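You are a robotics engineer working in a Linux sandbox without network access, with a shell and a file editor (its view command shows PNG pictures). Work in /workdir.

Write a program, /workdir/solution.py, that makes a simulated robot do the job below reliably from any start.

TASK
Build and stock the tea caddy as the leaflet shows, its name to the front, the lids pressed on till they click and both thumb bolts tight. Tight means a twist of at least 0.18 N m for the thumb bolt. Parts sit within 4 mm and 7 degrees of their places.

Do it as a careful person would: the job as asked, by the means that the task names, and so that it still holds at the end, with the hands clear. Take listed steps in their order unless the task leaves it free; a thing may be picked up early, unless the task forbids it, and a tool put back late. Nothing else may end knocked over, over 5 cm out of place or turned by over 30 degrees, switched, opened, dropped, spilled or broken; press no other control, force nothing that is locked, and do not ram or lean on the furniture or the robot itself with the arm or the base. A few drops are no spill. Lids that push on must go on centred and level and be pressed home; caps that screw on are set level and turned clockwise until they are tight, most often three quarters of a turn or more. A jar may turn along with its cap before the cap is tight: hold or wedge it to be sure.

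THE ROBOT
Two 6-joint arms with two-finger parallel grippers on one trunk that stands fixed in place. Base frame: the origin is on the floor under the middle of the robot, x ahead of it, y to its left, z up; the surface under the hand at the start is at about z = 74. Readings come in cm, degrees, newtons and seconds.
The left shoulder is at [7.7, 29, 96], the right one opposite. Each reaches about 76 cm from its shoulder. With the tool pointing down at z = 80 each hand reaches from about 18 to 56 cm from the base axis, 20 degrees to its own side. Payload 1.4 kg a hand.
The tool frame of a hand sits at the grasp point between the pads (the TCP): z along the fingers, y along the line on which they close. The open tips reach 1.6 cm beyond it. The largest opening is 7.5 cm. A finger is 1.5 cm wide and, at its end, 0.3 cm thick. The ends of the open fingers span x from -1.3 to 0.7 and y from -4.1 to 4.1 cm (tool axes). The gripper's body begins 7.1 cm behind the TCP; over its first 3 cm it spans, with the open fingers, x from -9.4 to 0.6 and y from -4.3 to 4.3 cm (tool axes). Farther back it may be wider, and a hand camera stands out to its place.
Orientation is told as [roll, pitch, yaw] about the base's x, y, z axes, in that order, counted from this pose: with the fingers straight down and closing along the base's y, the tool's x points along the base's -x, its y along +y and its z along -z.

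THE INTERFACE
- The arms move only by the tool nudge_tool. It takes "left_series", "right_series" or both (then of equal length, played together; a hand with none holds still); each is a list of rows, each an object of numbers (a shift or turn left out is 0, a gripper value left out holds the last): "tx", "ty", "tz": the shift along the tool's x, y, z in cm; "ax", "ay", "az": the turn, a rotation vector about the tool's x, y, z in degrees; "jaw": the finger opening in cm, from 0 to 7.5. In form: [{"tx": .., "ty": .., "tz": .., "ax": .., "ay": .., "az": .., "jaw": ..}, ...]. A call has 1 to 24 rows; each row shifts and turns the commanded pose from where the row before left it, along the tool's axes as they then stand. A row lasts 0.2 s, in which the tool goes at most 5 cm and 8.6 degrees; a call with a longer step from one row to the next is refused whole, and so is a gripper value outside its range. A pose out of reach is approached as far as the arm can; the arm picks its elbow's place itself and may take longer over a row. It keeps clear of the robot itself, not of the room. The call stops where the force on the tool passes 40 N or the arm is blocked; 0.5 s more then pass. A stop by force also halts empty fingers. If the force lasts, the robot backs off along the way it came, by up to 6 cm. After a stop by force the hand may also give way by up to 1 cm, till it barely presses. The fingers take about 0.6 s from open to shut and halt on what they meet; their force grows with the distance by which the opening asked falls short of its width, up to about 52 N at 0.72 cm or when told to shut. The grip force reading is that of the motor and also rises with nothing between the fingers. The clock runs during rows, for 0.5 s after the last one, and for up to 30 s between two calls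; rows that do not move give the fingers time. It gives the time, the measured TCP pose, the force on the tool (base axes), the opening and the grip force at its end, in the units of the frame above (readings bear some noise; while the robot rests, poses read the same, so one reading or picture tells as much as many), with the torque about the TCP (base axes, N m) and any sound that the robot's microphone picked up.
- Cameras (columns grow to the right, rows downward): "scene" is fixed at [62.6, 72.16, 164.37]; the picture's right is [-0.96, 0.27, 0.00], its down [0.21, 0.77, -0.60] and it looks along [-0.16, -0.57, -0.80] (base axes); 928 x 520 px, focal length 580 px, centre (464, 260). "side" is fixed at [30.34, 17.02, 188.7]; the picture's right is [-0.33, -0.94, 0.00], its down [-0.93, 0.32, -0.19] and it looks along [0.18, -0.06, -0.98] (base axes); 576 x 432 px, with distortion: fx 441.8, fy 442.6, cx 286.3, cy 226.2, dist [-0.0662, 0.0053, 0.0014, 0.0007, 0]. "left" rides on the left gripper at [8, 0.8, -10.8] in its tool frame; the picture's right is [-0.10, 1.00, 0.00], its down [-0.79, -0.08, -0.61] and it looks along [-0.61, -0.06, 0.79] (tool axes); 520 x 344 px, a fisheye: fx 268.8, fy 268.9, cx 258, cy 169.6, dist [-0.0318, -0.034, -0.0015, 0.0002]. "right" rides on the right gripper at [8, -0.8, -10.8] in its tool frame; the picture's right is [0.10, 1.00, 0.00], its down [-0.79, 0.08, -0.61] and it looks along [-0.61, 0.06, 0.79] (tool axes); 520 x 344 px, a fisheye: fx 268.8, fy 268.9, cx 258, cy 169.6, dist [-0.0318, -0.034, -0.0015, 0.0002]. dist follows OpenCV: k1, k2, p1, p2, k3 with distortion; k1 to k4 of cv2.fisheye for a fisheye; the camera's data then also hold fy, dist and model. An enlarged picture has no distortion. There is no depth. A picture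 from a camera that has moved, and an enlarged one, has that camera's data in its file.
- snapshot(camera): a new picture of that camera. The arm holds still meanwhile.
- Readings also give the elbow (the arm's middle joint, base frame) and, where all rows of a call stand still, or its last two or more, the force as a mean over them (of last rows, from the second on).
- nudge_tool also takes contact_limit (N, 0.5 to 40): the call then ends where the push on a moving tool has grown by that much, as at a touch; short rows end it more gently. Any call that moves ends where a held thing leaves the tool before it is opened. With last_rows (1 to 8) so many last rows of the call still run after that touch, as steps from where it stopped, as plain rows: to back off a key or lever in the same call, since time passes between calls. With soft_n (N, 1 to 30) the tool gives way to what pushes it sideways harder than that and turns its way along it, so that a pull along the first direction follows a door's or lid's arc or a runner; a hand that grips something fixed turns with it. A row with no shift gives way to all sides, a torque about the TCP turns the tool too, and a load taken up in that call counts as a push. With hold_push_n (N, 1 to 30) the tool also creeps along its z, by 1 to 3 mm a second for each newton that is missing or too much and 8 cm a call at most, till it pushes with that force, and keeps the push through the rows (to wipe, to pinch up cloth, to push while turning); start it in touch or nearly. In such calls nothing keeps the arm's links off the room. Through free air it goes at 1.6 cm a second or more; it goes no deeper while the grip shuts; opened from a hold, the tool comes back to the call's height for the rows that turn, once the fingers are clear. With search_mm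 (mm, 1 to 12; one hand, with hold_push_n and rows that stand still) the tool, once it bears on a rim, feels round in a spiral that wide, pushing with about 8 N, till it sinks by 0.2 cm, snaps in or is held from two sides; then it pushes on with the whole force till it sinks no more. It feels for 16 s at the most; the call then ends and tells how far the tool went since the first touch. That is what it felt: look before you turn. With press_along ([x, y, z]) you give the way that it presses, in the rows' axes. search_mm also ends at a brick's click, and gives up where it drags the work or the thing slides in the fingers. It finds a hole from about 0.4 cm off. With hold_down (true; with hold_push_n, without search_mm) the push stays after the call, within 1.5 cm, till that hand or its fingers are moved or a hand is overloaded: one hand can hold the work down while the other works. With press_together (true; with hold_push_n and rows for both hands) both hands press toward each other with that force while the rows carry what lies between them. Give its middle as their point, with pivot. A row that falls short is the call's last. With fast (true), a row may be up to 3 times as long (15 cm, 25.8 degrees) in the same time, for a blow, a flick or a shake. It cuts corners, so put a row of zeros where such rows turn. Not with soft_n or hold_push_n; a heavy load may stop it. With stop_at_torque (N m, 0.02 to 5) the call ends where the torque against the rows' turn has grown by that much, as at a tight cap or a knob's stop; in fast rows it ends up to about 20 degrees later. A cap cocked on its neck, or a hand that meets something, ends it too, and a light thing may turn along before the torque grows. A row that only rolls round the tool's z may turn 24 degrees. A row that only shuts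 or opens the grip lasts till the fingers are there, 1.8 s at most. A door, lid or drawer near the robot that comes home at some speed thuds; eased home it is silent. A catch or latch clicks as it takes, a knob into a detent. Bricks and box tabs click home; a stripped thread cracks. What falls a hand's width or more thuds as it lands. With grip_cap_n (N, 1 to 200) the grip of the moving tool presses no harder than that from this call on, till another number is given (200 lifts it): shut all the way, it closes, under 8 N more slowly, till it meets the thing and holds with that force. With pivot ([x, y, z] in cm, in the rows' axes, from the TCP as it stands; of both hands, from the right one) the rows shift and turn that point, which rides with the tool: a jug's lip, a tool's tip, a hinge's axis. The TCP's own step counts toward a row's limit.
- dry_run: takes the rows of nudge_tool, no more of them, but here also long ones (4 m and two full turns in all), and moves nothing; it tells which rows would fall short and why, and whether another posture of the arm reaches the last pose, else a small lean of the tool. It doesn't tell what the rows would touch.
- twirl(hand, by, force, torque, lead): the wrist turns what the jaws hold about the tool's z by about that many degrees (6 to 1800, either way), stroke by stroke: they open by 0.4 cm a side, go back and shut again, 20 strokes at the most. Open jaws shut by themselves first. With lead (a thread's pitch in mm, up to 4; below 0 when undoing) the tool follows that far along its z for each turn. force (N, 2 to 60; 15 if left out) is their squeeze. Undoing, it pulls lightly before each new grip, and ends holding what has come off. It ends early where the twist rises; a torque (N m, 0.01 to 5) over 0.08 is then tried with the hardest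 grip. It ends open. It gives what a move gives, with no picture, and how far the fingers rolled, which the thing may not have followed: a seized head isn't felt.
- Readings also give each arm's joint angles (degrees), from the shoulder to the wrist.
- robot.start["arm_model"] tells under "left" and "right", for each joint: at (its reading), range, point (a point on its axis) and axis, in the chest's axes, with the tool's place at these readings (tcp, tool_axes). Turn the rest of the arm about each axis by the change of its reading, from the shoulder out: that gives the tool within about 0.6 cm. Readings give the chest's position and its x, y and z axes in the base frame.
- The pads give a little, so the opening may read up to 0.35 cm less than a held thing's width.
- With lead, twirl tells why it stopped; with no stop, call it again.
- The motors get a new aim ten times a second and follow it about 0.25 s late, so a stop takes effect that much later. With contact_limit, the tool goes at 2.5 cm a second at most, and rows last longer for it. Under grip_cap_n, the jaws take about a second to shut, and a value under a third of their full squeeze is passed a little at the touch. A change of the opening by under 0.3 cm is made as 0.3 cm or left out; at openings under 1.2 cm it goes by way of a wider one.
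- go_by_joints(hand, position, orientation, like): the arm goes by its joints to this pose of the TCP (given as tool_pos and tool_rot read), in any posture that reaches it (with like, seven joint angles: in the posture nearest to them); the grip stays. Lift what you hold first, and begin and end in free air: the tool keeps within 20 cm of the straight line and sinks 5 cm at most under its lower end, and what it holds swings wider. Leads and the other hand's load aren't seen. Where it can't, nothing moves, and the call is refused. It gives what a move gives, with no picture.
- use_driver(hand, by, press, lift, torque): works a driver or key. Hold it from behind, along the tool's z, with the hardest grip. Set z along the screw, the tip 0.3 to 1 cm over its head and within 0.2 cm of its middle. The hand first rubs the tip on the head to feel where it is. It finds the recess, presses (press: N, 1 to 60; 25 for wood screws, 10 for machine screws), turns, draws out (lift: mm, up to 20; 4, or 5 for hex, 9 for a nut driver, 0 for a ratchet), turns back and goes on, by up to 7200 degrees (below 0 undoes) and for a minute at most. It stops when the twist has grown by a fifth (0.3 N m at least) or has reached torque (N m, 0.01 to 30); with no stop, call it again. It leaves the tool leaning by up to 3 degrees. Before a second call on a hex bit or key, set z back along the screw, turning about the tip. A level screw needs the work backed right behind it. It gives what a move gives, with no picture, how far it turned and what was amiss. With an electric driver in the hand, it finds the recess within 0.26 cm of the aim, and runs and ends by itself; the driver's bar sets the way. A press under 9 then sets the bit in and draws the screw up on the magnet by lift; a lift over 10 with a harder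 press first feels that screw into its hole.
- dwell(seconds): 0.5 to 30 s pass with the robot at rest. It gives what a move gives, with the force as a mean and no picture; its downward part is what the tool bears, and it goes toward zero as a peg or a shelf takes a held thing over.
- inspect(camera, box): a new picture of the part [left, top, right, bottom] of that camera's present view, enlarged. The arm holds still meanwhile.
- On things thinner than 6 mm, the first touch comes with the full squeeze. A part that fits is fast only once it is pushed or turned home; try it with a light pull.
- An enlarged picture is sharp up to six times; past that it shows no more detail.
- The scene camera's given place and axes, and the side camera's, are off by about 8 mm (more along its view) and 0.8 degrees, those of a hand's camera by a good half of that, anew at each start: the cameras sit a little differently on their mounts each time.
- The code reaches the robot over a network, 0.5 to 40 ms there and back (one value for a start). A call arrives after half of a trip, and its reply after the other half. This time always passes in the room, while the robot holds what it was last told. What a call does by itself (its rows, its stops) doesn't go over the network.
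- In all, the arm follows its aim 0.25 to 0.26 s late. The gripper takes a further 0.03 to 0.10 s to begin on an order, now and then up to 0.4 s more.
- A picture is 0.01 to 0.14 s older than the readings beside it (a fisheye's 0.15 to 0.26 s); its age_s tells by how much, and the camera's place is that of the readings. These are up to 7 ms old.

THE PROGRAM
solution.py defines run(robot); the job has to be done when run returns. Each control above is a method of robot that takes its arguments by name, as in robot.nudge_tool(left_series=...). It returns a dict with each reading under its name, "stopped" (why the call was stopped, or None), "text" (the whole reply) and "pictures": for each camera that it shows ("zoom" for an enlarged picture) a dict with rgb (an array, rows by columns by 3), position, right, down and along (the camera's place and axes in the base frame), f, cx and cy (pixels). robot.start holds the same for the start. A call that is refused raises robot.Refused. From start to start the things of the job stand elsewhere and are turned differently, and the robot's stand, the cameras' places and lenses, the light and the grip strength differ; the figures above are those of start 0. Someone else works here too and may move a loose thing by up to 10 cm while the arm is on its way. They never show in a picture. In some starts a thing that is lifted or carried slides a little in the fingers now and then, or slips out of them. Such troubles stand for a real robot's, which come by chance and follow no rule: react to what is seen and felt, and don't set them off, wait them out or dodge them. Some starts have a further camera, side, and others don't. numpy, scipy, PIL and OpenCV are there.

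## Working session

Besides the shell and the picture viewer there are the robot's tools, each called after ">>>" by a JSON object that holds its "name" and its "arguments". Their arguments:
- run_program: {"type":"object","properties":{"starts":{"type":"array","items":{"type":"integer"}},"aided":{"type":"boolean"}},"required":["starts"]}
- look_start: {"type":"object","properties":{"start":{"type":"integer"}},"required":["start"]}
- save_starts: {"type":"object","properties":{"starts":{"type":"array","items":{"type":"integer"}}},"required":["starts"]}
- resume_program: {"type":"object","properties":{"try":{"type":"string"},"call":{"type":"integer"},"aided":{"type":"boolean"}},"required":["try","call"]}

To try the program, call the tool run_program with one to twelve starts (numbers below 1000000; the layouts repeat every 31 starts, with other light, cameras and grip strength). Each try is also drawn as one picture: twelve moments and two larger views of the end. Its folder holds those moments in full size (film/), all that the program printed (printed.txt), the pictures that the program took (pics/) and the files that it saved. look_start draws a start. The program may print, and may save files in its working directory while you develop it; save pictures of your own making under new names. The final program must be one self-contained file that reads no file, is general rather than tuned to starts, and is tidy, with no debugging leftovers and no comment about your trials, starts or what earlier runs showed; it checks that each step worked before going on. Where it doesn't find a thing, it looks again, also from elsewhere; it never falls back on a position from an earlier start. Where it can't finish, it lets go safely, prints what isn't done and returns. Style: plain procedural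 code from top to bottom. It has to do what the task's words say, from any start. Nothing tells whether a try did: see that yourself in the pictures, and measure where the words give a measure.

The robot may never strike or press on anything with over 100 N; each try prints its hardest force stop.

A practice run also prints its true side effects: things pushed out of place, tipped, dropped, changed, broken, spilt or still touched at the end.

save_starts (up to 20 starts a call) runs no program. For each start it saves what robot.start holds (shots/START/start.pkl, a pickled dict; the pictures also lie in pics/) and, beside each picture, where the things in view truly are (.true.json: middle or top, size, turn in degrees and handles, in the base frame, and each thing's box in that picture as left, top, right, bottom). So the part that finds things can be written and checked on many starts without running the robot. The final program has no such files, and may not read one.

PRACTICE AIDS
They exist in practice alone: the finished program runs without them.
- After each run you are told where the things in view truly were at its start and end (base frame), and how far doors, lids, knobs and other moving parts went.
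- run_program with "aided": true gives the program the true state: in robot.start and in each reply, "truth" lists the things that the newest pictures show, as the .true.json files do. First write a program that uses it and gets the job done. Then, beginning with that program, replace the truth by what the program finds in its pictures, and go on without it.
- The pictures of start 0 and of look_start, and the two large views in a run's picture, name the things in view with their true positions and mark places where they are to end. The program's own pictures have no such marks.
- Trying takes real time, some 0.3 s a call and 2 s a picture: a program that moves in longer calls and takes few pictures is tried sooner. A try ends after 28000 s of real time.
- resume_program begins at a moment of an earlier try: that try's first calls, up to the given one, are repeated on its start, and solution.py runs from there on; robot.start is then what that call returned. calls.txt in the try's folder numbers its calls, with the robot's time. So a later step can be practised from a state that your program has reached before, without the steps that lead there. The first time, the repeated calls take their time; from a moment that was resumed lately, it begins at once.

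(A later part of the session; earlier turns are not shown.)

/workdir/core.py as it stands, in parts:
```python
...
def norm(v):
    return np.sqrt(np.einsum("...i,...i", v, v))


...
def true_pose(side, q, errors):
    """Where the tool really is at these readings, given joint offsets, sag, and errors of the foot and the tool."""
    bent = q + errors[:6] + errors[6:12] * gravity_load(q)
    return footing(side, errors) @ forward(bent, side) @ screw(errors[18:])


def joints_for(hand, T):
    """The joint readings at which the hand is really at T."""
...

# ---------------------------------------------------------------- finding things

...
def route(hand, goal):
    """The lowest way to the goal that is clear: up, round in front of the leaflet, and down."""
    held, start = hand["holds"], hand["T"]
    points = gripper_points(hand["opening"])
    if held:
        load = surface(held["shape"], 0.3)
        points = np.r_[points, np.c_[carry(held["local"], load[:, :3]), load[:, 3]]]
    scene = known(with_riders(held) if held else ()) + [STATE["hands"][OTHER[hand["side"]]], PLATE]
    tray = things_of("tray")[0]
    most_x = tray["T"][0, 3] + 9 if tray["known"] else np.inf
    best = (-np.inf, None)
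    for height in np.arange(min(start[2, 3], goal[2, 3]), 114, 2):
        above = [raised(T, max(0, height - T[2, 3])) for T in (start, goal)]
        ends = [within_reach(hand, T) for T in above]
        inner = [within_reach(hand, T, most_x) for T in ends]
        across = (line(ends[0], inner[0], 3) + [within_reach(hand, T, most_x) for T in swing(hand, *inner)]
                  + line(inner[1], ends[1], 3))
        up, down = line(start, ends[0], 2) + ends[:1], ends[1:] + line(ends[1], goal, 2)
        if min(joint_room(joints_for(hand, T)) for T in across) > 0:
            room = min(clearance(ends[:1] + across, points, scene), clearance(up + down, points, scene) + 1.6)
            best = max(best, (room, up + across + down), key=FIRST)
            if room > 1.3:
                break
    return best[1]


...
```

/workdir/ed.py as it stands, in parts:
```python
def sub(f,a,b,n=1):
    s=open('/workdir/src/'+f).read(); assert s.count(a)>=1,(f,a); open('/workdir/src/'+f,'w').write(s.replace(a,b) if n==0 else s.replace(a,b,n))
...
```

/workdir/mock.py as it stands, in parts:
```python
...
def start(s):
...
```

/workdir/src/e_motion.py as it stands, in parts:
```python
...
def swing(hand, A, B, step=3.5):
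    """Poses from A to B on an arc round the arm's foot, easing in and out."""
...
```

```bash
cd /workdir; cat src/i_handle.py
```

```text
# ---------------------------------------------------------------- picking up and putting down

def foot_points(thing):
    """The corners of a thing's underside, in its own frame; of a round thing, two points on its axis."""
    low, high = thing["shape"]["low"], thing["shape"]["high"]
    if not thing["shape"]["symmetry"]:
        return np.array([0 * UP, 2 * UP])
    return np.array([(x, y, 0) for x in (low[0], high[0]) for y in (low[1], high[1])])


def is_long(thing):
    """Whether a thing's ends may lie outside the close view of a hand's camera."""
    return thing["kind"] in ("bar", "long divider")


def play(thing, shift, turn, tip=0.0):
    """The doubt about a thing that may have shifted and turned a little."""
    turns = thing["shape"]["symmetry"] or has_fallen(thing)
    return np.array([shift, shift, shift if tip else 0, tip, tip, turn if turns else 0])


def wobble(thing):
    """The doubt about a thing that stands in something; the racks let the dividers lean."""
    in_rack = thing["on"] is not None and thing["on"]["kind"].endswith("rack")
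    return play(thing, 0.05, 0.3, 0.5) + [0, 0, 0, 4 * in_rack, 0, 0]


def sight(hand, thing):
    """Measures a thing that the hand has come to. False if it isn't where it was."""
    base, before, T = base_of(thing), remember(), thing["T"]
    for rider in with_riders(base)[1:]:
        if rider is thing or base["kind"] != "tray":
            loosen(rider, wobble(rider))
    doubts, about = [play(base, 0.2, 1), play(base, 2, 10)], frame(middle_of(base))
    if look(hand, thing, doubts, about, is_long(thing) or has_fallen(thing), base) > 0.48:
        return norm(between(T, thing["T"]) / np.repeat([1.5, 10], 3)) < 1
    recall(before)
    if base is not thing and base["kind"] != "tray" and look(hand, base, doubts[:1], about, True) > 0.55:
        put(thing, thing["T"], None, play(thing, 0.3, 2))
    base_of(thing)["lost"] = True
    return False


def lies_as_believed(hand, thing):
    """Looks which end of a fallen thing is its top. If it is the other one, the filter is put right."""
    view, scene, T = take_view(hand["side"]), whole_scene([thing]), thing["T"]
    middle, upward = frame(thing["shape"]["middle"]), np.eye(3)[np.abs(T[2]).argmax()]
    poses, before, scores = (T, T @ middle @ frame(R=rot(180 * upward)) @ inv(middle)), remember(), []
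    for pose in poses:
        scores.append(try_pose(thing, pose, view, scene) + colour_fit(view, [thing], scene)[0])
        recall(before)
    if scores[1] < scores[0] + 0.02 or thing["kind"] == "post":
        return True
    put(thing, poses[1], None, play(thing, 0.3, 2, 2))
    return False


def take_hold(hand, thing):
    """Shuts the fingers on a thing, which then rides with the hand. False if they don't close on it."""
    set_jaw(hand, 0, grip_cap_n=30 if is_stock(thing) else 200)
    if not grips(hand, thing):
        return False
    if thing["on"]:
        loosen(base_of(thing), sliding(0.15, 0.5))
    # The fingers square the thing up and centre it between them.
    local = inv(hand["T"]) @ thing["T"]
    if thing["shape"]["symmetry"]:
        across = local[:3, np.abs(local[1, :3]).argmax()]
        turn = np.cross(across * np.sign(across[1]), [0, 1, 0])
    else:
        turn = np.cross(local[:3, 2], unit(local[:3, 2] * [1, 0, 1]))
    local = frame(PAD, rot(np.degrees(turn))) @ frame(-PAD) @ local
    off_centre = carry(local, thing["shape"]["middle"])[1]
    local[1, 3] -= off_centre - np.sign(off_centre) * TRAY_WALL * (thing["kind"] == "tray")
    put(thing, hand["T"] @ local, hand, np.array([0.15, 0.1, 0.15, 0.7, 1.2, 0.7]), hand["T"] @ frame(PAD))
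    hand["holds"], thing["lost"] = thing, False
    return True


def put_in(thing, seat):
    put(thing, seat_pose(seat), seat["on"], play(thing, 0.05, 0.4))
    thing["sunk"] = seat["sunk"]


def let_go(hand, seat):
    """Opens the fingers a little, draws them off and looks whether the thing sits in the seat."""
    thing, hand["holds"] = hand["holds"], None
    set_jaw(hand, loose_opening(hand["width"]))
    put_in(thing, seat)
    drive(hand, line(hand["T"], raised(hand["T"], grip_depth(thing) + 2)))
    return is_seated(hand, thing, seat)


def is_seated(hand, thing, seat):
    """Looks whether a thing that should be in this seat is there."""
    doubts = [play(thing, 0.07, 0.5, 0.7), play(thing, 0.6, 6, 6.0)] if seat["sunk"] else [play(thing, 0.3, 3)]
    borne = look(hand, thing, doubts, None, is_long(thing), jolted=not is_stock(thing))
    seated = borne > (0.28 if is_stock(thing) else 0.35) and max(off_seat(thing, seat)) < 0.35
    if seated and seat["sunk"]:
        put_in(thing, seat)
    return seated or not seat["sunk"]


def measure_held(hand, slip, from_side, jolted=False):
    """Measures how the held thing sits in the fingers, and where the things round it are."""
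    thing = hand["holds"]
    doubts = [slip * np.array([0.2, 0.04, 0.2, 0.4, 2.5, 0.4]), np.array([0.8, 0.1, 0.8, 1, 8, 1])]
    return look(hand, thing, doubts, hand["T"] @ frame(PAD), from_side or is_long(thing), jolted=jolted)


def reach(move):
    """Comes down on a thing as planned and takes hold of it. False if that fails."""
    hand, thing, G, way, depth = (move[name] for name in ("hand", "thing", "G", "way", "depth"))
    hand["width"], opening = move["width"], wide_opening(move["width"])
    for height in (depth + 6, depth + 1):
        above = within_reach(hand, raised(thing["T"] @ G, height, way))
        moved = travel(hand, above, opening) if height > depth + 1 else drive(hand, line(hand["T"], above))
        if not (moved and sight(hand, thing)):
            return False
    if has_fallen(thing) and not lies_as_believed(hand, thing):
        return False
    H = thing["T"] @ G
    settle(hand, raised(H, depth + 0.6, way), within=0.15, tries=2)
    drive(hand, line(raised(H, depth + 0.6, way), H, 0.7))
    settle(hand, H, within=0.15, tries=3)
    if norm(between(H, hand["T"])[:3]) < 0.45:
        if has_fallen(thing) and LYING_GRIPS[thing["kind"]][2] < 0.3:
            press(hand, 2, 2)
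        if take_hold(hand, thing):
            return True
    set_jaw(hand, opening)
    drive(hand, line(hand["T"], raised(H, depth + 1, way)))
    return False


def pick(move):
    """Picks a thing up as planned, and lifts it clear."""
    hand, thing = move["hand"], move["thing"]
    park(STATE["hands"][OTHER[hand["side"]]], [move["H"], move["end"]])
    if base_of(thing)["lost"] or norm(between(thing["T"] @ move["G"], move["H"])[:3]) > 2 or not reach(move):
        return False
    rise = thing["sunk"] + 1.5 + np.clip(TABLE - corners_of(thing)[:, 2].min(), 0, 4)
    drive(hand, line(hand["T"], within_reach(hand, raised(hand["T"], rise)), 0.7))
    measure_held(hand, 1, False)
    return True


def hand_over(giver, seats):
    """Passes a thing that was picked up lying to the other hand. Gives the seat that it can go to, or None."""
    thing, failed = giver["holds"], []
    for _ in range(4):
        move = plan_hand_over(giver, thing, inv(thing["local"]), seats, failed)
        if move["cost"] == np.inf:
            break
        park(move["hand"], [move["offer"]])
        arrived = travel(giver, move["offer"])
        measure_held(giver, 2, False, True)
        if arrived and reach(move):
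            giver["holds"] = None
            set_jaw(giver, wide_opening(giver["width"]))
            drive(giver, line(giver["T"], giver["T"] @ frame((0, 0, -8))))
            park(giver, [move["end"]])
            measure_held(move["hand"], 2, True, True)
            return move["seat"]
        failed.append(move)
    return None


def held_at(hand, seat, height):
    """The hand's pose that has the held thing so high over its seat."""
    return raised(seat_pose(seat), height) @ inv(hand["holds"]["local"])


def off_seat(thing, seat):
    """How far a thing's underside is off its seat: sideways, and up."""
    feet = foot_points(thing)
    off = carry(thing["T"], feet) - carry(seat_pose(seat), feet)
    return norm(off[:, :2]).max(), off[:, 2].mean()


def click_home(hand):
    """Presses a lid till it is heard to snap in."""
    for force in (10, 18, 28):
        if "snap" not in STATE["heard"] and "click" not in STATE["heard"]:
            press(hand, force, 6)
    return "snap" in STATE["heard"] or "click" in STATE["heard"]


def touched(seat):
    """Allows for the push that a part may have given to what its seat is in."""
    if seat["on"]:
        loosen(base_of(seat["on"]), sliding(0.2, 0.7))


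def insert(hand, seat, early):
    """Lines the held thing up over its seat and lets it down till it is early cm short of home."""
    thing, sunk = hand["holds"], seat["sunk"]
    feet, entered = foot_points(thing), max(sunk - 0.9, early)
    within = max(sunk - 0.45, entered + 0.35)
    for _ in range(5):
        for _ in range(3):
            free = settle(hand, held_at(hand, seat, sunk + 0.4), carry(thing["local"], feet), 0.07, 5)
            measure_held(hand, 0.3 if free else 1, sunk > 0, not free)
            if off_seat(thing, seat)[0] < (0.12 if sunk else 0.4):
                break
        if off_seat(thing, seat)[0] < 0.4:
            STATE["heard"] = ""
            drive(hand, line(held_at(hand, seat, sunk + 0.4), held_at(hand, seat, entered), 0.35), True)
            if off_seat(thing, seat)[1] > within:
                press(hand, 8, search_mm=4)
                touched(seat)
                measure_held(hand, 1, True, True)
            aside, height = off_seat(thing, seat)
            if aside < 0.5 and -0.5 < height < within:
                home = held_at(hand, seat, early or -0.4)
                drive(hand, line(held_at(hand, seat, max(height, early)), home, 0.5), True)
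                touched(seat)
                if click_home(hand) if thing["kind"] == "lid" and sunk else off_seat(thing, seat)[1] < early + 0.35:
                    return True
        drive(hand, line(hand["T"], raised(hand["T"], max(sunk + 1.2 - off_seat(thing, seat)[1], 0.5))))
        touched(seat)
        measure_held(hand, 1, True, True)
    return False


def carry_to(hand, seat):
    """Brings the held thing over a seat. Gives the seat turned as the thing will sit, and how early to let go."""
    thing = hand["holds"]
    for _ in range(3):
        _, H, early = place_stance(hand, thing, seat_pose(seat), seat["sunk"], inv(thing["local"]))
        if H is None:
            break
        seat = dict(seat, local=seat["local"] @ inv(seat_pose(seat)) @ raised(H, -early) @ thing["local"])
        arrived = travel(hand, within_reach(hand, held_at(hand, seat, seat["sunk"] + 2.2)))
        measure_held(hand, 1, seat["sunk"] > 0, not arrived)
        if arrived and (seat["on"] is None or sight(hand, seat["on"])):
            return seat, early
        if seat["on"] and not relocate([base_of(seat["on"])["kind"]]):
            break
    return None, 0


def place(hand, seat):
    """Puts the held thing into a seat and looks whether it is in. If it won't go in, it stays in the hand."""
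    seat, early = carry_to(hand, seat)
    return seat is not None and insert(hand, seat, early) and let_go(hand, seat)


def way_stations(thing, goal, seats):
    """Seats where a thing on its way to the goal can be left for a new grip."""
    kind = thing["kind"]
    if kind in ("long divider", "short divider", "bolt"):
        holder, places, sunk = HOLDERS[kind]
        spots = [seat for seat in seats if seat["kind"] == kind and seat is not goal]
        spots += [dict(on=things_of(holder)[0], local=local, sunk=sunk) for local in places if kind != "bolt"]
        return [spot for spot in spots
                if all(norm((other["T"] - seat_pose(spot))[:2, 3]) > 1.5 for other in things_of(kind))]
    turn = heading(things_of("tray")[0]["T"][:, 0])
    return [dict(on=None, local=spin(turn, spot), sunk=0) for spot in free_spots(thing)]


def candidates(kind):
    return [thing for thing in known() if thing["kind"] == kind and not thing["done"] and not thing["lost"]]


def choose_move(seat, seats, failed):
    """The next move toward filling a seat, straight there or to a way station."""
    end, things = (seat_pose(seat), seat["sunk"]), candidates(seat["kind"])
    standing = [thing for thing in things if not has_fallen(thing)]
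    moves = [dict(plan_move(thing, (thing["T"], thing["sunk"]), end, failed), seat=seat) for thing in standing]
    for thing in standing:
        for spot in way_stations(thing, seat, seats):
            stop, extra = (seat_pose(spot), spot["sunk"]), 1.2 if spot["sunk"] else 0.6
            if min(move["cost"] for move in moves) > 2.4:
                move = plan_move(thing, (thing["T"], thing["sunk"]), stop, failed)
                if move["cost"] < np.inf:
                    moves.append(dict(move, cost=move["cost"] + extra + plan_move(thing, stop, end)["cost"], seat=spot))
    for thing in filter(has_fallen, things):
        if len(failed) > 1 or all(move["cost"] == np.inf for move in moves):
            moves.append(plan_fetch(thing, [seat] + way_stations(thing, seat, seats), failed))
    return min(moves, key=lambda move: move["cost"], default=dict(cost=np.inf))


def set_down(hand, origin):
    """Gets rid of a thing that would not go into its seat: back where it came from, or else onto the table."""
    thing = hand["holds"]
    for seat in [origin] + [dict(on=None, local=frame(spot), sunk=0) for spot in free_spots(thing)]:
        if hand["holds"]:
            place(hand, seat)


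def find_dropped(hand, seats):
    """Looks where a thing has got to that slipped out: into one of these seats, or onto the table."""
    thing, hand["holds"] = hand["holds"], None
    T = thing["T"]
    set_jaw(hand, 7.5)
    drive(hand, line(hand["T"], within_reach(hand, raised(hand["T"], 4))))
    for seat in seats:
        if norm((seat_pose(seat) - T)[:2, 3]) < 3:
            pose = min(alike(thing, seat_pose(seat)), key=lambda pose: norm(between(pose, T)[3:]))
            put(thing, pose, seat["on"], play(thing, 0.1, 1))
            thing["sunk"] = seat["sunk"]
            if look(hand, thing, [play(thing, 0.15, 2, 0.5) + wobble(thing)], None, True) > 0.5:
                return
    put(thing, spin(heading(T[:, 0]), (*T[:2, 3], TABLE)), None, sliding(3, 20))
    thing.update(sunk=0, lost=True)


def plan_drag(thing):
    """How to draw a thing in a little: the hand, its pose with the shut fingertips on the thing's top, and the shift.

    The stroke is too short to overturn a carton, and goes along its diagonal if it can.
    """
    hand = STATE["hands"]["left" if thing["T"][1, 3] > 0 else "right"]
    top, scene = np.r_[middle_of(thing)[:2], corners_of(thing)[:, 2].max()], known([thing])
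    out = unit((top - FOOT * [1, SIDE[hand["side"]], 1]) * [1, 1, 0])
    shifts = [shift for shift in (rot([0, 0, aside]) @ out * -3.2 for aside in (0, 20, -20, 45, -45))
              if clearance([raised(frame(shift) @ thing["T"], 1)], surface(thing["shape"], 0.6), scene) > 0]
    shifts.sort(key=lambda shift: np.abs(shift @ thing["T"][:3, :3]).max() + shift @ out)
    for along, shift in itertools.product([0] if has_fallen(thing) else np.arange(1.6, -1.5, -0.4), shifts):
        poses = [tool(top + along * out, heading(out) + yaw, tilt) @ spin(roll) @ frame(-FINGER[0][0] * UP)
                 for yaw in (0, -12, 12) for tilt in range(30, 75, 5) for roll in (0, 45, -45, 75, -75)]
        poses = [T for T in poses if stance(hand, [raised(frame(shift) @ T, -0.1)], 2, 0, scene)[1] is not None]
        H = stance(hand, poses, 2, 0, scene)[1]
        if H is not None:
            return hand, H, shift
    return None


def drag(thing):
    """Draws a flat-topped thing that can't be gripped toward the robot. False if no finger gets onto it."""
    plan = thing["shape"]["symmetry"] and (is_stock(thing) or has_fallen(thing)) and plan_drag(thing)
    if plan:
        hand, H, shift = plan
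        start = middle_of(thing)
        park(STATE["hands"][OTHER[hand["side"]]], [H])
        if travel(hand, within_reach(hand, raised(H, 3)), 0) and sight(hand, thing):
            settle(hand, within_reach(hand, raised(frame(middle_of(thing) - start) @ H, 1)), within=0.2)
            press(hand, 2, 6)
            start = hand["T"]
            nudge(hand, rows_through(start, line(start, frame(shift) @ start, 0.3), 1),
                  hold_push_n=2, press_along=(-start[2, :3]).tolist())
            drive(hand, line(hand["T"], raised(hand["T"], 3)))
            put(thing, frame(shift / 2) @ thing["T"], None, sliding(1, 8), frame(middle_of(thing)))
            sight(hand, thing)
    return bool(plan)


def sits_in(thing, seat):
    """Whether a thing that has been put down is where the seat wants it."""
    return not thing["lost"] and thing["on"] is seat["on"] and any(
        max(off_seat(thing, dict(seat, local=local))) < 0.35 for local in alike(thing, seat["local"]))


def carry_out(move):
    """Makes a move. Gives the seat that the thing has got into, or None."""
    thing, seat = move["thing"], move["seat"]
    origin = dict(on=thing["on"], local=thing["local"], sunk=thing["sunk"])
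    try:
        if pick(move):
            seat = hand_over(move["hand"], move["choices"]) if "choices" in move else seat
            if seat and place(thing["on"], seat):
                return seat
            if is_held(thing):
                set_down(thing["on"], origin)
    except Dropped:
        find_dropped(thing["on"], [origin, move["seat"]])
        if thing["kind"] != "lid" and sits_in(thing, move["seat"]):
            return move["seat"]
    return None


def fill(seat, seats):
    """Brings a part of the right kind into the seat. False if that can't be done."""
    failed, kind = [], seat["kind"]
    for _ in range(10):
        relocate([kind, "tray"] + [HOLDERS[kind][0]] if kind in HOLDERS else [kind, "tray"])
        move = choose_move(seat, seats, failed)
        if move["cost"] == np.inf:
            if any(drag(thing) for thing in candidates(kind)):
                continue
            return False
        reached = carry_out(move)
        if reached is seat:
            move["thing"]["done"] = True
            return True
        if is_held(move["thing"]):
            return False
        failed += [] if reached else [move]
    return False


def all_seats():
    """Where the parts go, in the leaflet's order: on what, in which pose there, and how deep that sits."""
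    tray = things_of("tray")[0]
    rows = [("long divider", tray, frame((0, 0, FLOOR)), RIM - FLOOR)]
    rows += [("short divider", tray, spin(90, (x, 0, FLOOR)), RIM - FLOOR) for x in (-PITCH, 0, PITCH)]
    for y, kinds in ((-PITCH / 2, CARTONS), (PITCH / 2, TINS + ("beaker",))):
        rows += [(kind, tray, frame(((i - 1.5) * PITCH, y, FLOOR)), RIM - FLOOR) for i, kind in enumerate(kinds)]
    rows += [("lid", things_of(kind)[0], frame((0, 0, TIN_HEIGHT - 0.65)), 0.65) for kind in TINS]
    rows += [("post", tray, frame((x, 0, SOCKET_FLOOR)), RIM - SOCKET_FLOOR) for x in (-SOCKET, SOCKET)]
    rows += [("bar", tray, frame((0, 0, BAR_LEVEL)), BAR_RECESS)]
    rows += [("bolt", tray, frame((x, 0, THREAD_LEVEL)), BAR_LEVEL + BAR_HEIGHT - THREAD_LEVEL)
             for x in (-SOCKET, SOCKET)]
    return [dict(kind=kind, on=on, local=local, sunk=sunk) for kind, on, local, sunk in rows]
```

```bash
cd /workdir; cat src/j_bolts.py src/k_tray.py src/w_run.py src/x_dev.py
```

```text
# ---------------------------------------------------------------- tightening the bolts

BOLT_HOME = BAR_LEVEL + BAR_HEIGHT - BOLT_LENGTH
STROKE_OPENING = 4.6
TIGHT = 0.18


def on_bolt(seat, yaw, tilt):
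    """The hand's pose for a grip on the head of the bolt in this seat; the pads cover all of its travel."""
    return spin(yaw, seat_pose(seat)[:3, 3]) @ grip_pose(tilt, 0, BOLT_HOME - THREAD_LEVEL + BOLT_LENGTH + 0.5)


def plan_strokes(seat, bolt):
    """The hand, its tilt and the headings from and to which it can best turn a bolt; None if neither reaches."""
    best, points, scene = (np.inf, None), gripper_points(STROKE_OPENING), nearby(bolt["T"], [bolt])
    yaws = np.arange(120, -121, -10)
    for hand, tilt in itertools.product(STATE["hands"].values(), (20, 30, 40, 50)):
        poses = [on_bolt(seat, yaw, tilt) for yaw in yaws]
        costs = np.array([max(strain(hand, raised(T, rise)) for rise in (0, 3)) for T in poses])
        for k in np.flatnonzero(costs < np.inf):
            if clearance(poses[k:k + 1], points, scene) < 0:
                costs[k] = np.inf
        for first, count in itertools.product(range(len(yaws)), range(4, 19, 2)):
            if first + count < len(yaws):
                cost = costs[first:first + count + 1].max() + 25 / count + tilt / 60
                best = min(best, (cost, (hand, tilt, yaws[first], yaws[first + count])), key=FIRST)
    return best[1]


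def arc(seat, tilt, start, end, step, drop=0.0):
    """Poses round a bolt's head from one heading to another, sinking by drop on the way."""
    parts = np.linspace(0, 1, int(abs(end - start) / step) + 2)[1:]
    return [raised(on_bolt(seat, start + part * (end - start), tilt), -part * drop) for part in parts]


def turn_back(hand, seat, tilt, start):
    """Opens the fingers and goes back round the bolt's head to where the strokes start."""
    set_jaw(hand, STROKE_OPENING)
    drive(hand, arc(seat, tilt, tool_angles(hand["T"])[0], start, 16), fast=True)


def twists(hand, seat, tilt, start):
    """Turns the hand clockwise in short steps, and reads the twist against it after each."""
    readings = []
    for yaw in start - 8 * np.arange(5):
        drive(hand, arc(seat, tilt, yaw, yaw - 8, 9) * 2, True)
        readings.append(STATE["reply"][hand["side"] + "_ft_torque"][2])
    return np.array(readings)


def bolt_gap(hand, seat, bolt):
    """How far a bolt's collar stands above the bar."""
    tray = seat["on"]
    put(bolt, tray["T"] @ frame((seat["local"][0, 3], 0, BOLT_HOME + 0.25)), tray, np.array([0.03, 0.03, 0.3, 0, 0, 0]))
    look(hand, bolt, [play(tray, 0.2, 1), play(tray, 1, 5)], None, True, tray)
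    return bolt["local"][2, 3] - BOLT_HOME


def run_down(seat, bolt, hand, tilt, start, end):
    """Turns a bolt stroke by stroke till it is down and holds the twist. Gives the twist (N m), or 0."""
    hand["width"] = GRIPS["bolt"][0]
    for stroke in range(int(3600 / (start - end))):
        if stroke % 3 == 0 and not sight(hand, seat["on"]):
            break
        settle(hand, on_bolt(seat, start, tilt), within=0.15, tries=2 if stroke else 4)
        set_jaw(hand, 0, grip_cap_n=200)
        gripped = grips(hand, bolt)
        stopped = gripped and not drive(hand, arc(seat, tilt, start, end, 8, 0.15), True, stop_at_torque=0.2)
        turn_back(hand, seat, tilt, start)
        if not gripped:
            break
        if stopped and sight(hand, seat["on"]):
            # The joints' friction shows in the readings, so the same steps are first made with open fingers.
            idle = twists(hand, seat, tilt, start)
            turn_back(hand, seat, tilt, start)
            settle(hand, on_bolt(seat, start, tilt), within=0.15, tries=2)
            set_jaw(hand, 0)
            twist = np.sort(twists(hand, seat, tilt, start) - np.median(idle))[-2:].mean()
            turn_back(hand, seat, tilt, start)
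            if twist > TIGHT:
                return twist
    return 0


def tighten(seat):
    """Screws the bolt in this seat tight. False if it isn't seen to be down and felt to be tight."""
    bolt = min(things_of("bolt"), key=lambda bolt: norm((bolt["T"] - seat_pose(seat))[:3, 3]))
    for _ in range(3):
        plan = relocate(["tray"]) and plan_strokes(seat, bolt)
        if not plan:
            return False
        hand, tilt, start, _ = plan
        park(STATE["hands"][OTHER[hand["side"]]], [on_bolt(seat, yaw, tilt) for yaw in plan[2:]])
        if travel(hand, raised(on_bolt(seat, start, tilt), 3), STROKE_OPENING) and sight(hand, seat["on"]):
            twist = run_down(seat, bolt, *plan)
            gap = bolt_gap(hand, seat, bolt)
            drive(hand, line(hand["T"], raised(hand["T"], 3)))
            if twist > TIGHT and gap < 0.3:
                print(f"Bolt tight: {twist:.2f} N m.")
                return True
    return False


# ---------------------------------------------------------------- the name to the front

def lettering(hand, tray):
    """The share of light marks in the middle of the tray's near face, beyond that at its ends; None if unseen."""
    x, z = np.meshgrid(np.arange(-11, 11, 0.1), np.arange(0.6, 3.4, 0.1))
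    face = np.stack([x, 0 * x - 6.65, z], -1)
    view = take_view(hand["side"], carry(tray["T"], face[::6, ::20].reshape(-1, 3)))
    if not (view and register(view)):
        return None
    P, eye = carry(tray["T"], face), view["camera"]["T"][:3, 3]
    uv, depth = project(view, P), cast(whole_scene(), eye, unit(P - eye).reshape(-1, 3))[0]
    seen = in_picture(view, uv) & (depth.reshape(x.shape) > norm(P - eye) - 0.3)
    middle, ends = seen & (np.abs(x) < 5), seen & (np.abs(x) > 7)
    if min(middle.mean(), ends.mean()) < 0.15:
        return None
    level = sample(view["image"], uv)[..., :2].mean(-1)
    light = level > 1.2 * np.median(level[middle | ends])
    return light[middle].mean() - light[ends].mean()


def shows_name(tray):
    """Whether the name is on the face toward the robot; None if that face can't be seen."""
    if tray["T"][1, 0] > 0:
        put(tray, tray["T"] @ spin(180), None, sliding(0.3, 0.5))
    for number in (2, 1):
        for hand in STATE["hands"].values():
            travel(hand, lookout(hand, number), 7.5)
            search([take_view(hand["side"])])
        shares = [share for hand in STATE["hands"].values() if (share := lettering(hand, tray)) is not None]
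        if shares:
            return bool(max(shares) > 0.1)
    return None


def half_turn(hand, H, G, start, turn, rise):
    """The hand's way from its grip H on the tray: up, away from the leaflet, round, and back over the tray's place."""
    near = frame((38, 10 * SIDE[hand["side"]], TABLE + rise), start[:3, :3])
    first, last = [within_reach(hand, raised(T, rise)) for T in (H, start @ spin(turn) @ G)]
    circle = [near @ spin(turn * part) @ G for part in np.linspace(0.12, 0.88, 28)]
    return [first] + line(first, circle[0], 1.5) + circle[1:] + line(circle[-1], last, 1.5)


def plan_turn(tray):
    """The best way for one hand to turn the tray round by a long wall: a move with a path, or None.

    To reach the far wall the fingers may have to come aslant or askew; the tray squares up as it is lifted.
    """
    start, scene, tips, best = tray["T"], known([tray]), GRIPS["tray"][1], dict(cost=np.inf)
    opening, points = wide_opening(GRIPS["tray"][0]), surface(tray["shape"], 0.3)
    for slant, skew, along, tilt, wall, flip, hand in itertools.product(
            (0, 6, 12, 17), (0, -6, 6), (0, -2.5, 2.5), (0, -12, 12), (-TRAY_WALL, TRAY_WALL), (0, 180),
            STATE["hands"].values()):
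        G = spin(flip, (0, wall, 0)) @ grip_pose(tilt, along, tips)
        H = start @ frame((0, wall, tips + 0.025 * slant), rot([slant, 0, skew])) @ frame((0, -wall, -tips)) @ G
        cost, end = slant / 8 + abs(skew) / 4 + abs(along) / 2 + abs(tilt) / 30, start @ spin(180) @ G
        cost += sum(stance(hand, [T], 3, opening, scene)[0] for T in (H, end)) if cost < best["cost"] else 0
        for rise, turn in itertools.product((7, 10, 13, 16), (180, -180)) if cost < best["cost"] else ():
            path = half_turn(hand, H, G, start, turn, rise)
            if (min(joint_room(joints_for(hand, T)) for T in path[::2]) > 1
                    and clearance([T @ inv(G) for T in path[::2]], points, scene + [PLATE]) > 2):
                best = dict(new_move(cost, hand, tray, start, H, end), path=path)
                break
    return best if best["cost"] < np.inf else None


def name_to_front():
    """Sees to it that the tray's name faces the robot. False if it doesn't in the end."""
    tray = things_of("tray")[0]
    for _ in range(4):
        named = shows_name(tray) if relocate(["tray"]) else None
        if named is not False:
            return bool(named)
        move = plan_turn(tray)
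        if not move:
            return False
        hand, path, seat = move["hand"], move["path"], dict(on=None, local=tray["T"] @ spin(180), sunk=0)
        park(STATE["hands"][OTHER[hand["side"]]], path[::6])
        try:
            if pick(move):
                if not (drive(hand, line(hand["T"], path[0]) + path) and measure_held(hand, 2, False, True)
                        and insert(hand, seat, 0)):
                    return False
                let_go(hand, seat)
        except Dropped:
            find_dropped(hand, [])
    return False


# ---------------------------------------------------------------- the job

def build():
    """Does the leaflet's steps in their order, till one fails. Gives those that are left undone."""
    seats = all_seats()
    steps = ["name to the front"] + [seat["kind"] + " in place" for seat in seats] + ["bolt tight"] * 2
    survey(least=3)
    if not things_of("tray")[0]["known"]:
        return steps
    STATE["front"] = min(corners_of(thing)[:, 0].min() for thing in known())
    if not name_to_front():
        return steps
    for number, seat in enumerate(seats):
        if not fill(seat, seats):
            return steps[1 + number:]
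    return ["bolt tight" for seat in seats[-2:] if not tighten(seat)]


def withdraw(hand):
    """Takes a hand away from the work. What it still holds is first let down till it rests on something."""
    if hand["holds"]:
        hand["holds"] = None
        press(hand, 3, 24)
        set_jaw(hand, 7.5)
        drive(hand, line(hand["T"], within_reach(hand, raised(hand["T"], 5))))
    travel(hand, lookout(hand, 0), 7.5)


def run(robot):
    set_up(robot)
    try:
        undone = build()
    except robot.Refused as refusal:
        undone = [f"all that was left when the robot refused a call ({refusal})"]
    for hand in sorted(STATE["hands"].values(), key=lambda hand: hand["parked"] is not None):
        withdraw(hand)
    print("Not done: " + ", ".join(undone) + "." if undone else "The tea caddy is built and stocked.")


import pickle, time, os, sys
cv2.setNumThreads(1)
np.set_printoptions(precision=2, suppress=True, linewidth=190)
DEV = dict(calls=0, log=None, n=0, t0=time.time(), truth={})
def drawing(view, things, scene, scale=2, box=None, span=3):
    im=cv2.resize((255*np.clip(view['image'][...,::-1]/1.3,0,1)**.75).astype(np.uint8),None,fx=scale,fy=scale,interpolation=cv2.INTER_CUBIC)
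    e=edges(view,things,scene) if things else dict(uv=[])
    if len(e['uv']):
        off,sure=match(view,e,span)
        for u,n,o,s,w in zip(e['uv'],e['normal'],off,sure,e['weight']):
            t=n[::-1]*(1,-1); col=(0,255,0) if s>.3 and abs(o)<1.1 else (0,0,255)
            a,b=[tuple((((u+k*t*(.5+w)+.5)*scale-.5)*16).astype(int)) for k in (-1,1)]
            cv2.line(im,a,b,col,1,cv2.LINE_AA,4)
    if box is not None:
        u=project(view,box[0]); im=cv2.getRectSubPix(im,(box[1],box[1]),tuple(float(x) for x in (u+.5)*scale))
    return im
def log(*a):
    if DEV['log']: print('%d/%.0f'%(DEV['calls'],STATE['reply']['time']),*a,file=DEV['log'],flush=True)
class Counted:
    def __init__(s,r): s.r=r; s.start=r.start; s.Refused=r.Refused
    def __getattr__(s,n):
        def f(**k):
            DEV['calls']+=1; r=getattr(s.r,n)(**k)
            if r.get('truth'): DEV['truth']=r['truth']
            if DEV.get('op') is not None: DEV['op']['replies'].append((n,k.get('camera'),packed(r)))
            odd=[l for l in r['text'].split('\n') if l and "joints allow" not in l and "stops so far" not in l and not l.startswith(('time','left_','right_','chest'))]
            if odd and (n not in('snapshot','inspect') or 'heard' in r['text']): log('  TEXT',n,' | '.join(odd)[:400])
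            return r
        return f
def mark(name):
    S={k:v for k,v in STATE.items() if k!='robot'}
    keep={n:c['whole'] for n,c in S['cameras'].items()}
    for c in S['cameras'].values():
        w=c['whole']; c['whole']=dict(w,slopes={},light=None,image=np.zeros(w['image'].shape,np.uint8))
    S['reply']={k:v for k,v in S['reply'].items() if k!='pictures'}
    import gzip; pickle.dump((DEV['calls'],S),gzip.open(f'state_{name}.pkl','wb',1))
    for n,c in S['cameras'].items(): c['whole']=keep[n]
    log('MARK',name,'real %.0f'%(time.time()-DEV['t0']))
def load(path):
    import gzip; DEV['calls'],S=pickle.load(gzip.open(path,'rb')); STATE.clear(); STATE.update(S)
    for t in STATE['things']: t['shape']=SHAPES[t['kind']]
    for h in STATE['hands'].values(): h.setdefault('width',0); h['shape']=gripper_shape(h['opening'])
    for b in STATE['bodies']:
        if b['kind']=='fingers': b['shape']=finger_shape(7.5)
_set_up=set_up
def begin(robot,path=None):
    DEV['log']=open('log.txt','w'); os.makedirs('ov',exist_ok=True); r=Counted(robot)
    DEV['rec']=open('rec.pkl','wb'); pickle.dump(dict(name='begin',path=path,start=packed(robot.start)),DEV['rec']); DEV['depth']=1
    if path: load(path); STATE['robot']=r; take_readings(robot.start)
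    else: _set_up(r)
    DEV['depth']=0
    return r
def in_tray(T):
    D=inv(things_of('tray')[0]['T'])@T; return np.r_[D[:3,3],rvec(rot([0,0,-heading(D[:,0])])@D[:3,:3])[:2],heading(D[:,0])]
def true_in_tray(thing):
    L=DEV['truth']; L=L.get('things',L) if isinstance(L,dict) else L
    tr=[t for t in L if t['name']=='tea caddy']; me=[t for t in L if thing['kind'].split()[0] in t['name']]
    if not tr or not me: return ''
    t=min(me,key=lambda t:norm(np.array(t['centre'])-thing['T'][:3,3])); tr=tr[0]; yaw=wrap(tr['yaw']+90,180)-90
    return 'true %s yaw %.0f tilt %s'%(rot([0,0,-yaw])@(np.array(t['centre'])-tr['centre'])+[0,0,2-t['size'][2]/2],wrap(t['yaw']-yaw),t['tilt'])
_press=press
def press(hand,force,*a,**o):
    T=hand['T']; _press(hand,force,*a,**o); log('  press',force,o,(hand['T']-T)[:3,3],STATE['reply'][hand['side']+'_ft_force'])
_cm=choose_move
def choose_move(seat,seats,failed):
    t=time.time(); m=_cm(seat,seats,failed); log('PLAN',seat['kind'],'%.1f'%m['cost'],*([m['hand']['side'],np.array(tool_angles(m['H'])).round(),(inv(m['thing']['T'])@m['H']@frame(PAD))[:3,3],'direct' if m['seat'] is seat else seat_pose(m['seat'])[:3,3]] if m['cost']<99 else []),'%.0fs'%(time.time()-t)); return m
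_fit,_look,_drive,_register,_find=fit,look,drive,register,find
def fit(views,things,scene,*a):
    DEV['last']=(list(views),_fit(views,things,scene,*a)); DEV['fits']=DEV.get('fits',0)+1; DEV.setdefault('tallies',[]).append(DEV['last']); del DEV['tallies'][:-4]; return DEV['last'][1]
def register(view,but=()):
    n=DEV.get('fits',0); ok=_register(view,but); DEV['fits']=n; DEV['tallies']=[]
    if 'last' in DEV and (not ok or support(DEV['last'][1])<.62): log('  register',[n for n,c in STATE['cameras'].items() if c is view['camera']],ok,'%.2f of %.0f'%(support(DEV['last'][1]),DEV['last'][1][1,...,0].sum()))
    return ok
def find(thing,views):
    T=thing['T']; near=thing['known']; ok=_find(thing,views)
    if near or not ok: log('  find',thing['kind'],ok,T[:2,3] if near else '',thing['T'][:2,3] if ok else '')
    return ok
def look(hand,thing,*a,**k):
    L=thing['local']; DEV['fits']=0; DEV['tallies']=[]; s=_look(hand,thing,*a,**k); DEV['n']+=1; sc=whole_scene(); names=[]
    views,t=min(DEV['tallies'][-2:],key=lambda vt:abs(support(vt[1])-s)+9*(len(vt[0])!=len(DEV['last'][0])))
    for k,v in enumerate(views):
        nm=[n for n,c in STATE['cameras'].items() if c is v['camera']][0]; names.append('%s%.2f/%.0f'%(nm[:2],support(t[:,k]),t[1,k,:,0].sum()))
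        if DEV.get('ov',True): cv2.imwrite(DEV.get('ovdir','')+'ov/%03d_%d.jpg'%(DEV['n'],k),drawing(v,known(),sc,2 if k==0 else 1))
    log('look#%d'%DEV['n'],thing['kind'],'%.2f'%s,'x%d'%DEV['fits'] if DEV['fits']>1 else '',' '.join(names),'d',between(L,thing['local']),'at',in_tray(thing['T']),true_in_tray(thing) if hand['holds'] or thing['on'] else '')
    return s
def drive(hand,path,touching=False,jaw=None,**o):
    q0=hand['on']['q'].copy(); want=joints_for(hand,path[-1]); ok=_drive(hand,path,touching,jaw,**o)
    log('  drive',hand['side'][0],len(path),'T' if touching else '',ok,'dq',want-q0,'eq',hand['on']['q']-want,'e',(hand['T']-path[-1])[:3,3],'F',np.array(STATE['reply'][hand['side']+'_ft_force']).round(),'o',hand['opening'])
    return ok

def packed(r):
    r=dict(r); r['pictures']={n:dict(p,rgb=cv2.imencode('.png',np.asarray(p['rgb']),[cv2.IMWRITE_PNG_COMPRESSION,1])[1]) for n,p in r.get('pictures',{}).items()}; return r
def encode(x):
    if isinstance(x,dict):
        if 'rows' in x: return ('body',[b is x for b in STATE['bodies']].index(True))
        if 'focal' in x: return ('view',x.get('op'))
        return {k:encode(v) for k,v in x.items()}
    if isinstance(x,list): return [encode(v) for v in x]
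    return x
def recorded(name):
    f=globals()[name]
    def g(*a,**k):
        if DEV.get('depth',1): return f(*a,**k)
        DEV['ops']=DEV.get('ops',0)+1
        op=DEV['op']=dict(name=name,n=DEV['ops'],calls=DEV['calls'],looks=DEV['n'],args=encode(list(a)),kw=encode(k),replies=[],flags=[(t['sunk'],t['done'],t['lost']) for t in STATE['things']],hands=[(encode(h['holds']),h['parked']) for h in STATE['hands'].values()],widths=[h['width'] for h in STATE['hands'].values()])
        DEV['depth']=1
        try:
            r=f(*a,**k)
            if isinstance(r,dict) and 'focal' in r: r['op']=op['n']
            return r
        finally: DEV['depth']=0; DEV['op']=None; pickle.dump(op,DEV['rec']); DEV['rec'].flush()
    globals()[name]=g
for _n in ('call','take_view','calibrate_camera','search','register','sight','lies_as_believed','measure_held','take_hold','put_in','is_seated','touched','bolt_gap','put','loosen','look'): recorded(_n)
def set_up(robot): begin(robot) if 'rec' not in DEV and DEV.get('depth')!=1 else _set_up(robot)
_fill,_tighten,_ntf,_lettering=fill,tighten,name_to_front,lettering
def fill(seat,seats):
    ok=_fill(seat,seats); mark([s is seat for s in seats].index(True)); return ok
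def tighten(seat):
    ok=_tighten(seat); mark(20+int(seat['local'][0,3]>0)); return ok
def name_to_front():
    mark('survey'); ok=_ntf(); mark('name'); return ok
def lettering(hand,tray):
    s=_lettering(hand,tray); log('LETTERING',hand['side'],s); return s
```

```bash
cd /workdir; cat ed.py; cat t34.py; cat e6.py; cat t31.py | head -40; cat mock.py
```

```text
def sub(f,a,b,n=1):
    s=open('/workdir/src/'+f).read(); assert s.count(a)>=1,(f,a); open('/workdir/src/'+f,'w').write(s.replace(a,b) if n==0 else s.replace(a,b,n))
def span(f,a,b,new):
    s=open('/workdir/src/'+f).read(); i=s.index(a); j=s.index(b,i) if b else len(s); open('/workdir/src/'+f,'w').write(s[:i]+new+s[j:])
import sys
args=sys.argv[1:]; sys.argv=sys.argv[:1]; __name__='x'
exec(open('mock.py').read())
rng=np.random.default_rng(int(args[0]))
for kind in args[1:]:
  for trial in range(5):
    s=int(rng.choice([0,1,2,3,4,5,6,8,10,13,14,18])); m=start(s); seats=all_seats()
    k=[i for i,x in enumerate(seats) if x['kind']==kind]; k=k[rng.integers(len(k))]
    for seat in seats[:k]:
        t=[t for t in things_of(seat['kind']) if not t['done']][0]; put_in(t,seat); t['done']=True
    t=[t for t in things_of(kind) if not t['done']][0]; p0=t['T'][:3,3].copy()
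    for o in things_of(kind):
        if o is not t and not o['done']: o['done']=True
    for _ in range(200):
        p=np.r_[p0[:2]+rng.normal(size=2)*(3+_/20),TABLE]; L=lying_poses(t); R=L[rng.integers(len(L))]
        T=spin(rng.uniform(0,360),p)@frame(-carry(R,t['shape']['middle'])*[1,1,0])@R
        if p[0]>24 and clearance([raised(T,.9)],surface(t['shape'],.8),known([t]))>0: break
    put(t,T,None,play(t,.1,1)); t['sunk']=0; t0=time.time()
    mv=choose_move(seats[k],seats,[]); t1=time.time()-t0
    ok=fill(seats[k],seats) if mv['cost']<np.inf else False
    print(kind,s,p[:2].round(),'head %.0f'%heading(T[:,2] if 'div' not in kind else T[:,0]),'cost %.1f'%mv['cost'],mv.get('hand',{}).get('side'),mv.get('seat') is seats[k],np.round(tool_angles(mv['end'])) if 'end' in mv else '','lean %.0f'%lean(mv['end']@inv(mv['G'])) if 'end' in mv else '',ok,DEV['calls'],'%.0fs %.0fs'%(t1,time.time()-t0),flush=True)
def run(robot):
    r=begin(robot,'/workdir/runs/022_start5/state_stop2.pkl'); STATE['heard']=''
    tray=things_of('tray')[0]; b=[t for t in things_of('bolt') if t['done']][0]
    h=STATE['hands']['right']; side='right'; tilt=20
    set_jaw(h,STROKE_OPENING); drive(h,arc(b,tilt,108,80,8)); settle(h,on_bolt(b,80,tilt)); set_jaw(h,0,grip_cap_n=200)
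    def trayyaw():
        v=take_view('left',corners_of(tray)); m=remember(); 
        register(v,with_riders(tray)); loosen(tray,play(tray,1,8)); g=[t for t in with_riders(tray) if t['known']]; seek([v],g,whole_scene()); fit([v],g,whole_scene()); out=np.r_[tray['T'][:2,3],heading(tray['T'][:,0])]; recall(m); return out
    A=h['aim']; c=b['T'][:3,3]
    for n,k in enumerate((0,6,6,6,6,12,12,12,18,18,24,24,30,30,36,42,48,48,48,54,60,66,72)):
        T=spin(-k,c)@frame(-c)@A; send(h,[T,T,T]); rep=STATE['reply']
        print(k,'%.1f'%tool_angles(h['T'])[0],rep[side+'_ft_torque'][2],rep[side+'_opening'],trayyaw() if n%4==0 else '',STATE['heard'])
        v=take_view('right',carry(b['T'],[(x,y,z) for x in (-1,1) for y in (-1,1) for z in (13,14)])); cv2.imwrite('h%02d.png'%n,drawing(v,[],[],1))
exec(open('mock.py').read().split("if __name__")[0])
for s in (3,0,1,2,4,5,8,10,13,14,18):
    start(s); t=time.time(); tray=things_of('tray')[0]; m=plan_turn(tray)
    if m: print(s,'%.1f'%m['cost'],m['hand']['side'],np.round(tool_angles(m['H'])),np.round(tool_angles(m['end'])),m['H'][:3,3],m['path'][len(m['path'])//2][:3,3],joints_for(m['hand'],m['H']).round(),joints_for(m['hand'],m['end']).round(),'%.1fs'%(time.time()-t))
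    else: print(s,None)
start(0)
for k in ('sugar','coffee','short divider'):
    for t in things_of(k): t['known']=False
t=time.time(); h,H,sh=plan_drag(things_of('creamer')[0]); print(things_of('creamer')[0]['T'][:3,3],h['side'],carry(H,[0,0,1.65]),H[:3,:3],joints_for(h,H),sh,time.time()-t)
"""Control-flow smoke test: ideal arms, no vision."""
import sys,os,time,pickle
exec(open('/workdir/core.py').read())
def look(hand,thing,*a,**k): return .9
def take_view(*a,**k): return None
def lies_as_believed(*a): return True
FRICTION=FRICTION*0
def search(v):
    for t in STATE['things']: t['lost']=False
exec(open('/workdir/src/x_dev.py').read().split("def look(hand,thing")[0]+"def drive(hand,path"+open('/workdir/src/x_dev.py').read().split("def drive(hand,path")[1].split("def packed")[0])
class Mock:
    def __init__(s): s.T={k:h['on']['read'].copy() for k,h in STATE['hands'].items()}; s.o={k:7.5 for k in SIDE}; s.t=0; s.turn=0; s.text=''; s.stop=None
    def reply(s):
        r=dict(time=s.t,text=s.text,stopped=s.stop,pictures={})
        for k in SIDE:
            y,t,ro=tool_angles(s.T[k]); r.update({k+'_tool_pos':s.T[k][:3,3].tolist(),k+'_tool_rot':[ro,-t,y],k+'_opening':s.o[k],k+'_ft_force':[0,0,0],k+'_ft_torque':[0,0,.3*(s.turn>700 and s.o[k]<3)]})
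        return r
    def nudge_tool(s,**k):
        DEV['calls']+=1; s.text=''; s.stop=None; s.t+=.5
        for side in SIDE:
            rows=k.get(side+'_series',[]); assert len(rows)<=24; f=3 if k.get('fast') else 1
            for row in rows:
                x=np.array([row.get(n,0) for n in('tx','ty','tz','ax','ay','az')]); assert norm(x[:3])<=5*f and norm(x[3:])<=8.6*f,x
                s.T[side]=s.T[side]@screw(x); s.t+=.2
                if 'stop_at_torque' in k:
                    s.turn+=abs(x[5])
                    if s.turn>700: s.stop='torque'; break
                if 'jaw' in row:
                    h=STATE['hands'][side]; p=carry(h['T'],PAD); near=[t for t in known() if t['kind'] in GRIPS and (np.abs(np.clip(q:=carry(inv(t['T']),p),t['shape']['low'],t['shape']['high'])-q)<.85).all()]
                    w=[h['width'] for t in near if h['width']<s.o[side]+.1]
                    s.o[side]=max([row['jaw']]+w[-1:])
            if rows and 'hold_push_n' in k: s.text='heard: snap'
        return s.reply()
def start(s):
    STATE.clear(); STATE.update(pickle.load(open(f'/workdir/tmp/S{s}.pkl','rb'))); STATE['heard']=''
    for t in STATE['things']: t.update(shape=SHAPES[t['kind']],sunk=HOLDERS[t['kind']][2] if t['kind'] in HOLDERS else 0,lost=False,done=False)
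    for h in STATE['hands'].values(): h.update(parked=None,adrift=True,aim=h['on']['read'],holds=None,width=0)
    for h in STATE['hands'].values(): h['shape']=gripper_shape(7.5)
    m=STATE['robot']=Mock(); DEV.update(log=open(f'/workdir/tmp/mock{s}.txt','w'),calls=0); STATE['reply']=m.reply()
    STATE['front']=min(corners_of(t)[:,0].min() for t in known()); tray=things_of('tray')[0]
    if tray['T'][1,0]>0: put(tray,tray['T']@spin(180),None,sliding(.1,.1))
    return m
if __name__=='__main__':
  for s in sys.argv[1:]:
    m=start(s); t0=time.time(); seats=all_seats()
    r=[fill(seat,seats) for seat in seats]
    for n in (18,19): m.turn=0; r.append(tighten(seats[n]))
    print(s,''.join('.X'[not x] for x in r),DEV['calls'],'%.0f'%m.t,'real %.0f'%(time.time()-t0),flush=True)
```

```bash
cd /workdir; cat > tmp/p.py <<'EOF'
from ed import *
sub('e_motion.py','''# ---------------------------------------------------------------- finding things''','''# ---------------------------------------------------------------- finding things''') if False else None
s=open('/workdir/src/e_motion.py').read().rstrip('\n')+'''


def by_joints(hand, A, B):
    """Poses from A to B with all joints turning evenly."""
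    a, b = joints_for(hand, A), joints_for(hand, B)
    return [true_pose(hand["side"], q, hand["on"]["errors"]) for q in np.linspace(a, b, int(norm(b - a) / 5) + 2)[1:]]


'''
open('/workdir/src/e_motion.py','w').write(s)
sub('g_plan.py','''    for height in np.arange(min(start[2, 3], goal[2, 3]), 114, 2):
        above''','''    for way, height in itertools.product((swing, by_joints), np.arange(min(start[2, 3], goal[2, 3]), 114, 2)):
        if best[0] > (1.3 if way is swing else 0.5):
            break
        above''')
sub('g_plan.py','for T in swing(hand, *inner)]','for T in way(hand, *inner)]')
sub('g_plan.py','''            if room > 1.3:
                break
    return best[1]''','''    return best[1]''')
EOF
PYTHONPATH=. python3 tmp/p.py; ./build.sh e2.py; awk 'length>120' core.py; export OMP_NUM_THREADS=1; (timeout 500 python3 mock.py 4 0 > tmp/m1.txt 2>&1 &) ; timeout 500 python3 t34.py 3 lid 2>&1 | tail -20; cat tmp/m1.txt
```

```text
lid 13 [50. 39.] head 58 cost 3.6 left False [ -0.  72. -75.] lean 104 True 41 2s 9s
lid 10 [49. 44.] head 155 cost 2.7 left True [-120.   72.   50.] lean 111 True 26 1s 3s
Traceback (most recent call last):
  File "/workdir/t34.py", line 20, in <module>
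    ok=fill(seats[k],seats) if mv['cost']<np.inf else False
       ~~~~^^^^^^^^^^^^^^^^
  File "<string>", line 1932, in fill
  File "<string>", line 1484, in relocate
  File "<string>", line 1473, in survey
  File "<string>", line 1133, in calibrate_camera
  File "<string>", line 71, in fit
  File "<string>", line 649, in fit
  File "<string>", line 453, in edges
TypeError: 'NoneType' object is not subscriptable
```

```bash
cd /workdir; cat tmp/m1.txt; ls -t tmp/mock*.txt | head -3; f=$(ls -t tmp/mock*.txt | grep -v -e mock4 -e mock0 | head -1); cut -c1-220 $f | tail -20
```

```text
tmp/mock4.txt
tmp/mock6.txt
tmp/mock10.txt
0/0 PLAN lid 2.7 left [-78.  10.   0.] [-0.    0.    0.34] direct 2s
1/4   drive l 14  True dq [-25.95 -22.04   4.72  20.16  -7.13 -29.57] eq [ 0.  0. -0.  0. -0.  0.] e [-0.01  0.09 -0.03] F [0 0 0] o 7.5
2/7   drive r 14  True dq [-27.28 -23.77   4.58  18.65  -7.32 -32.07] eq [-0.  0. -0.  0. -0. -0.] e [-0.02 -0.06  0.01] F [0 0 0] o 7.5
```

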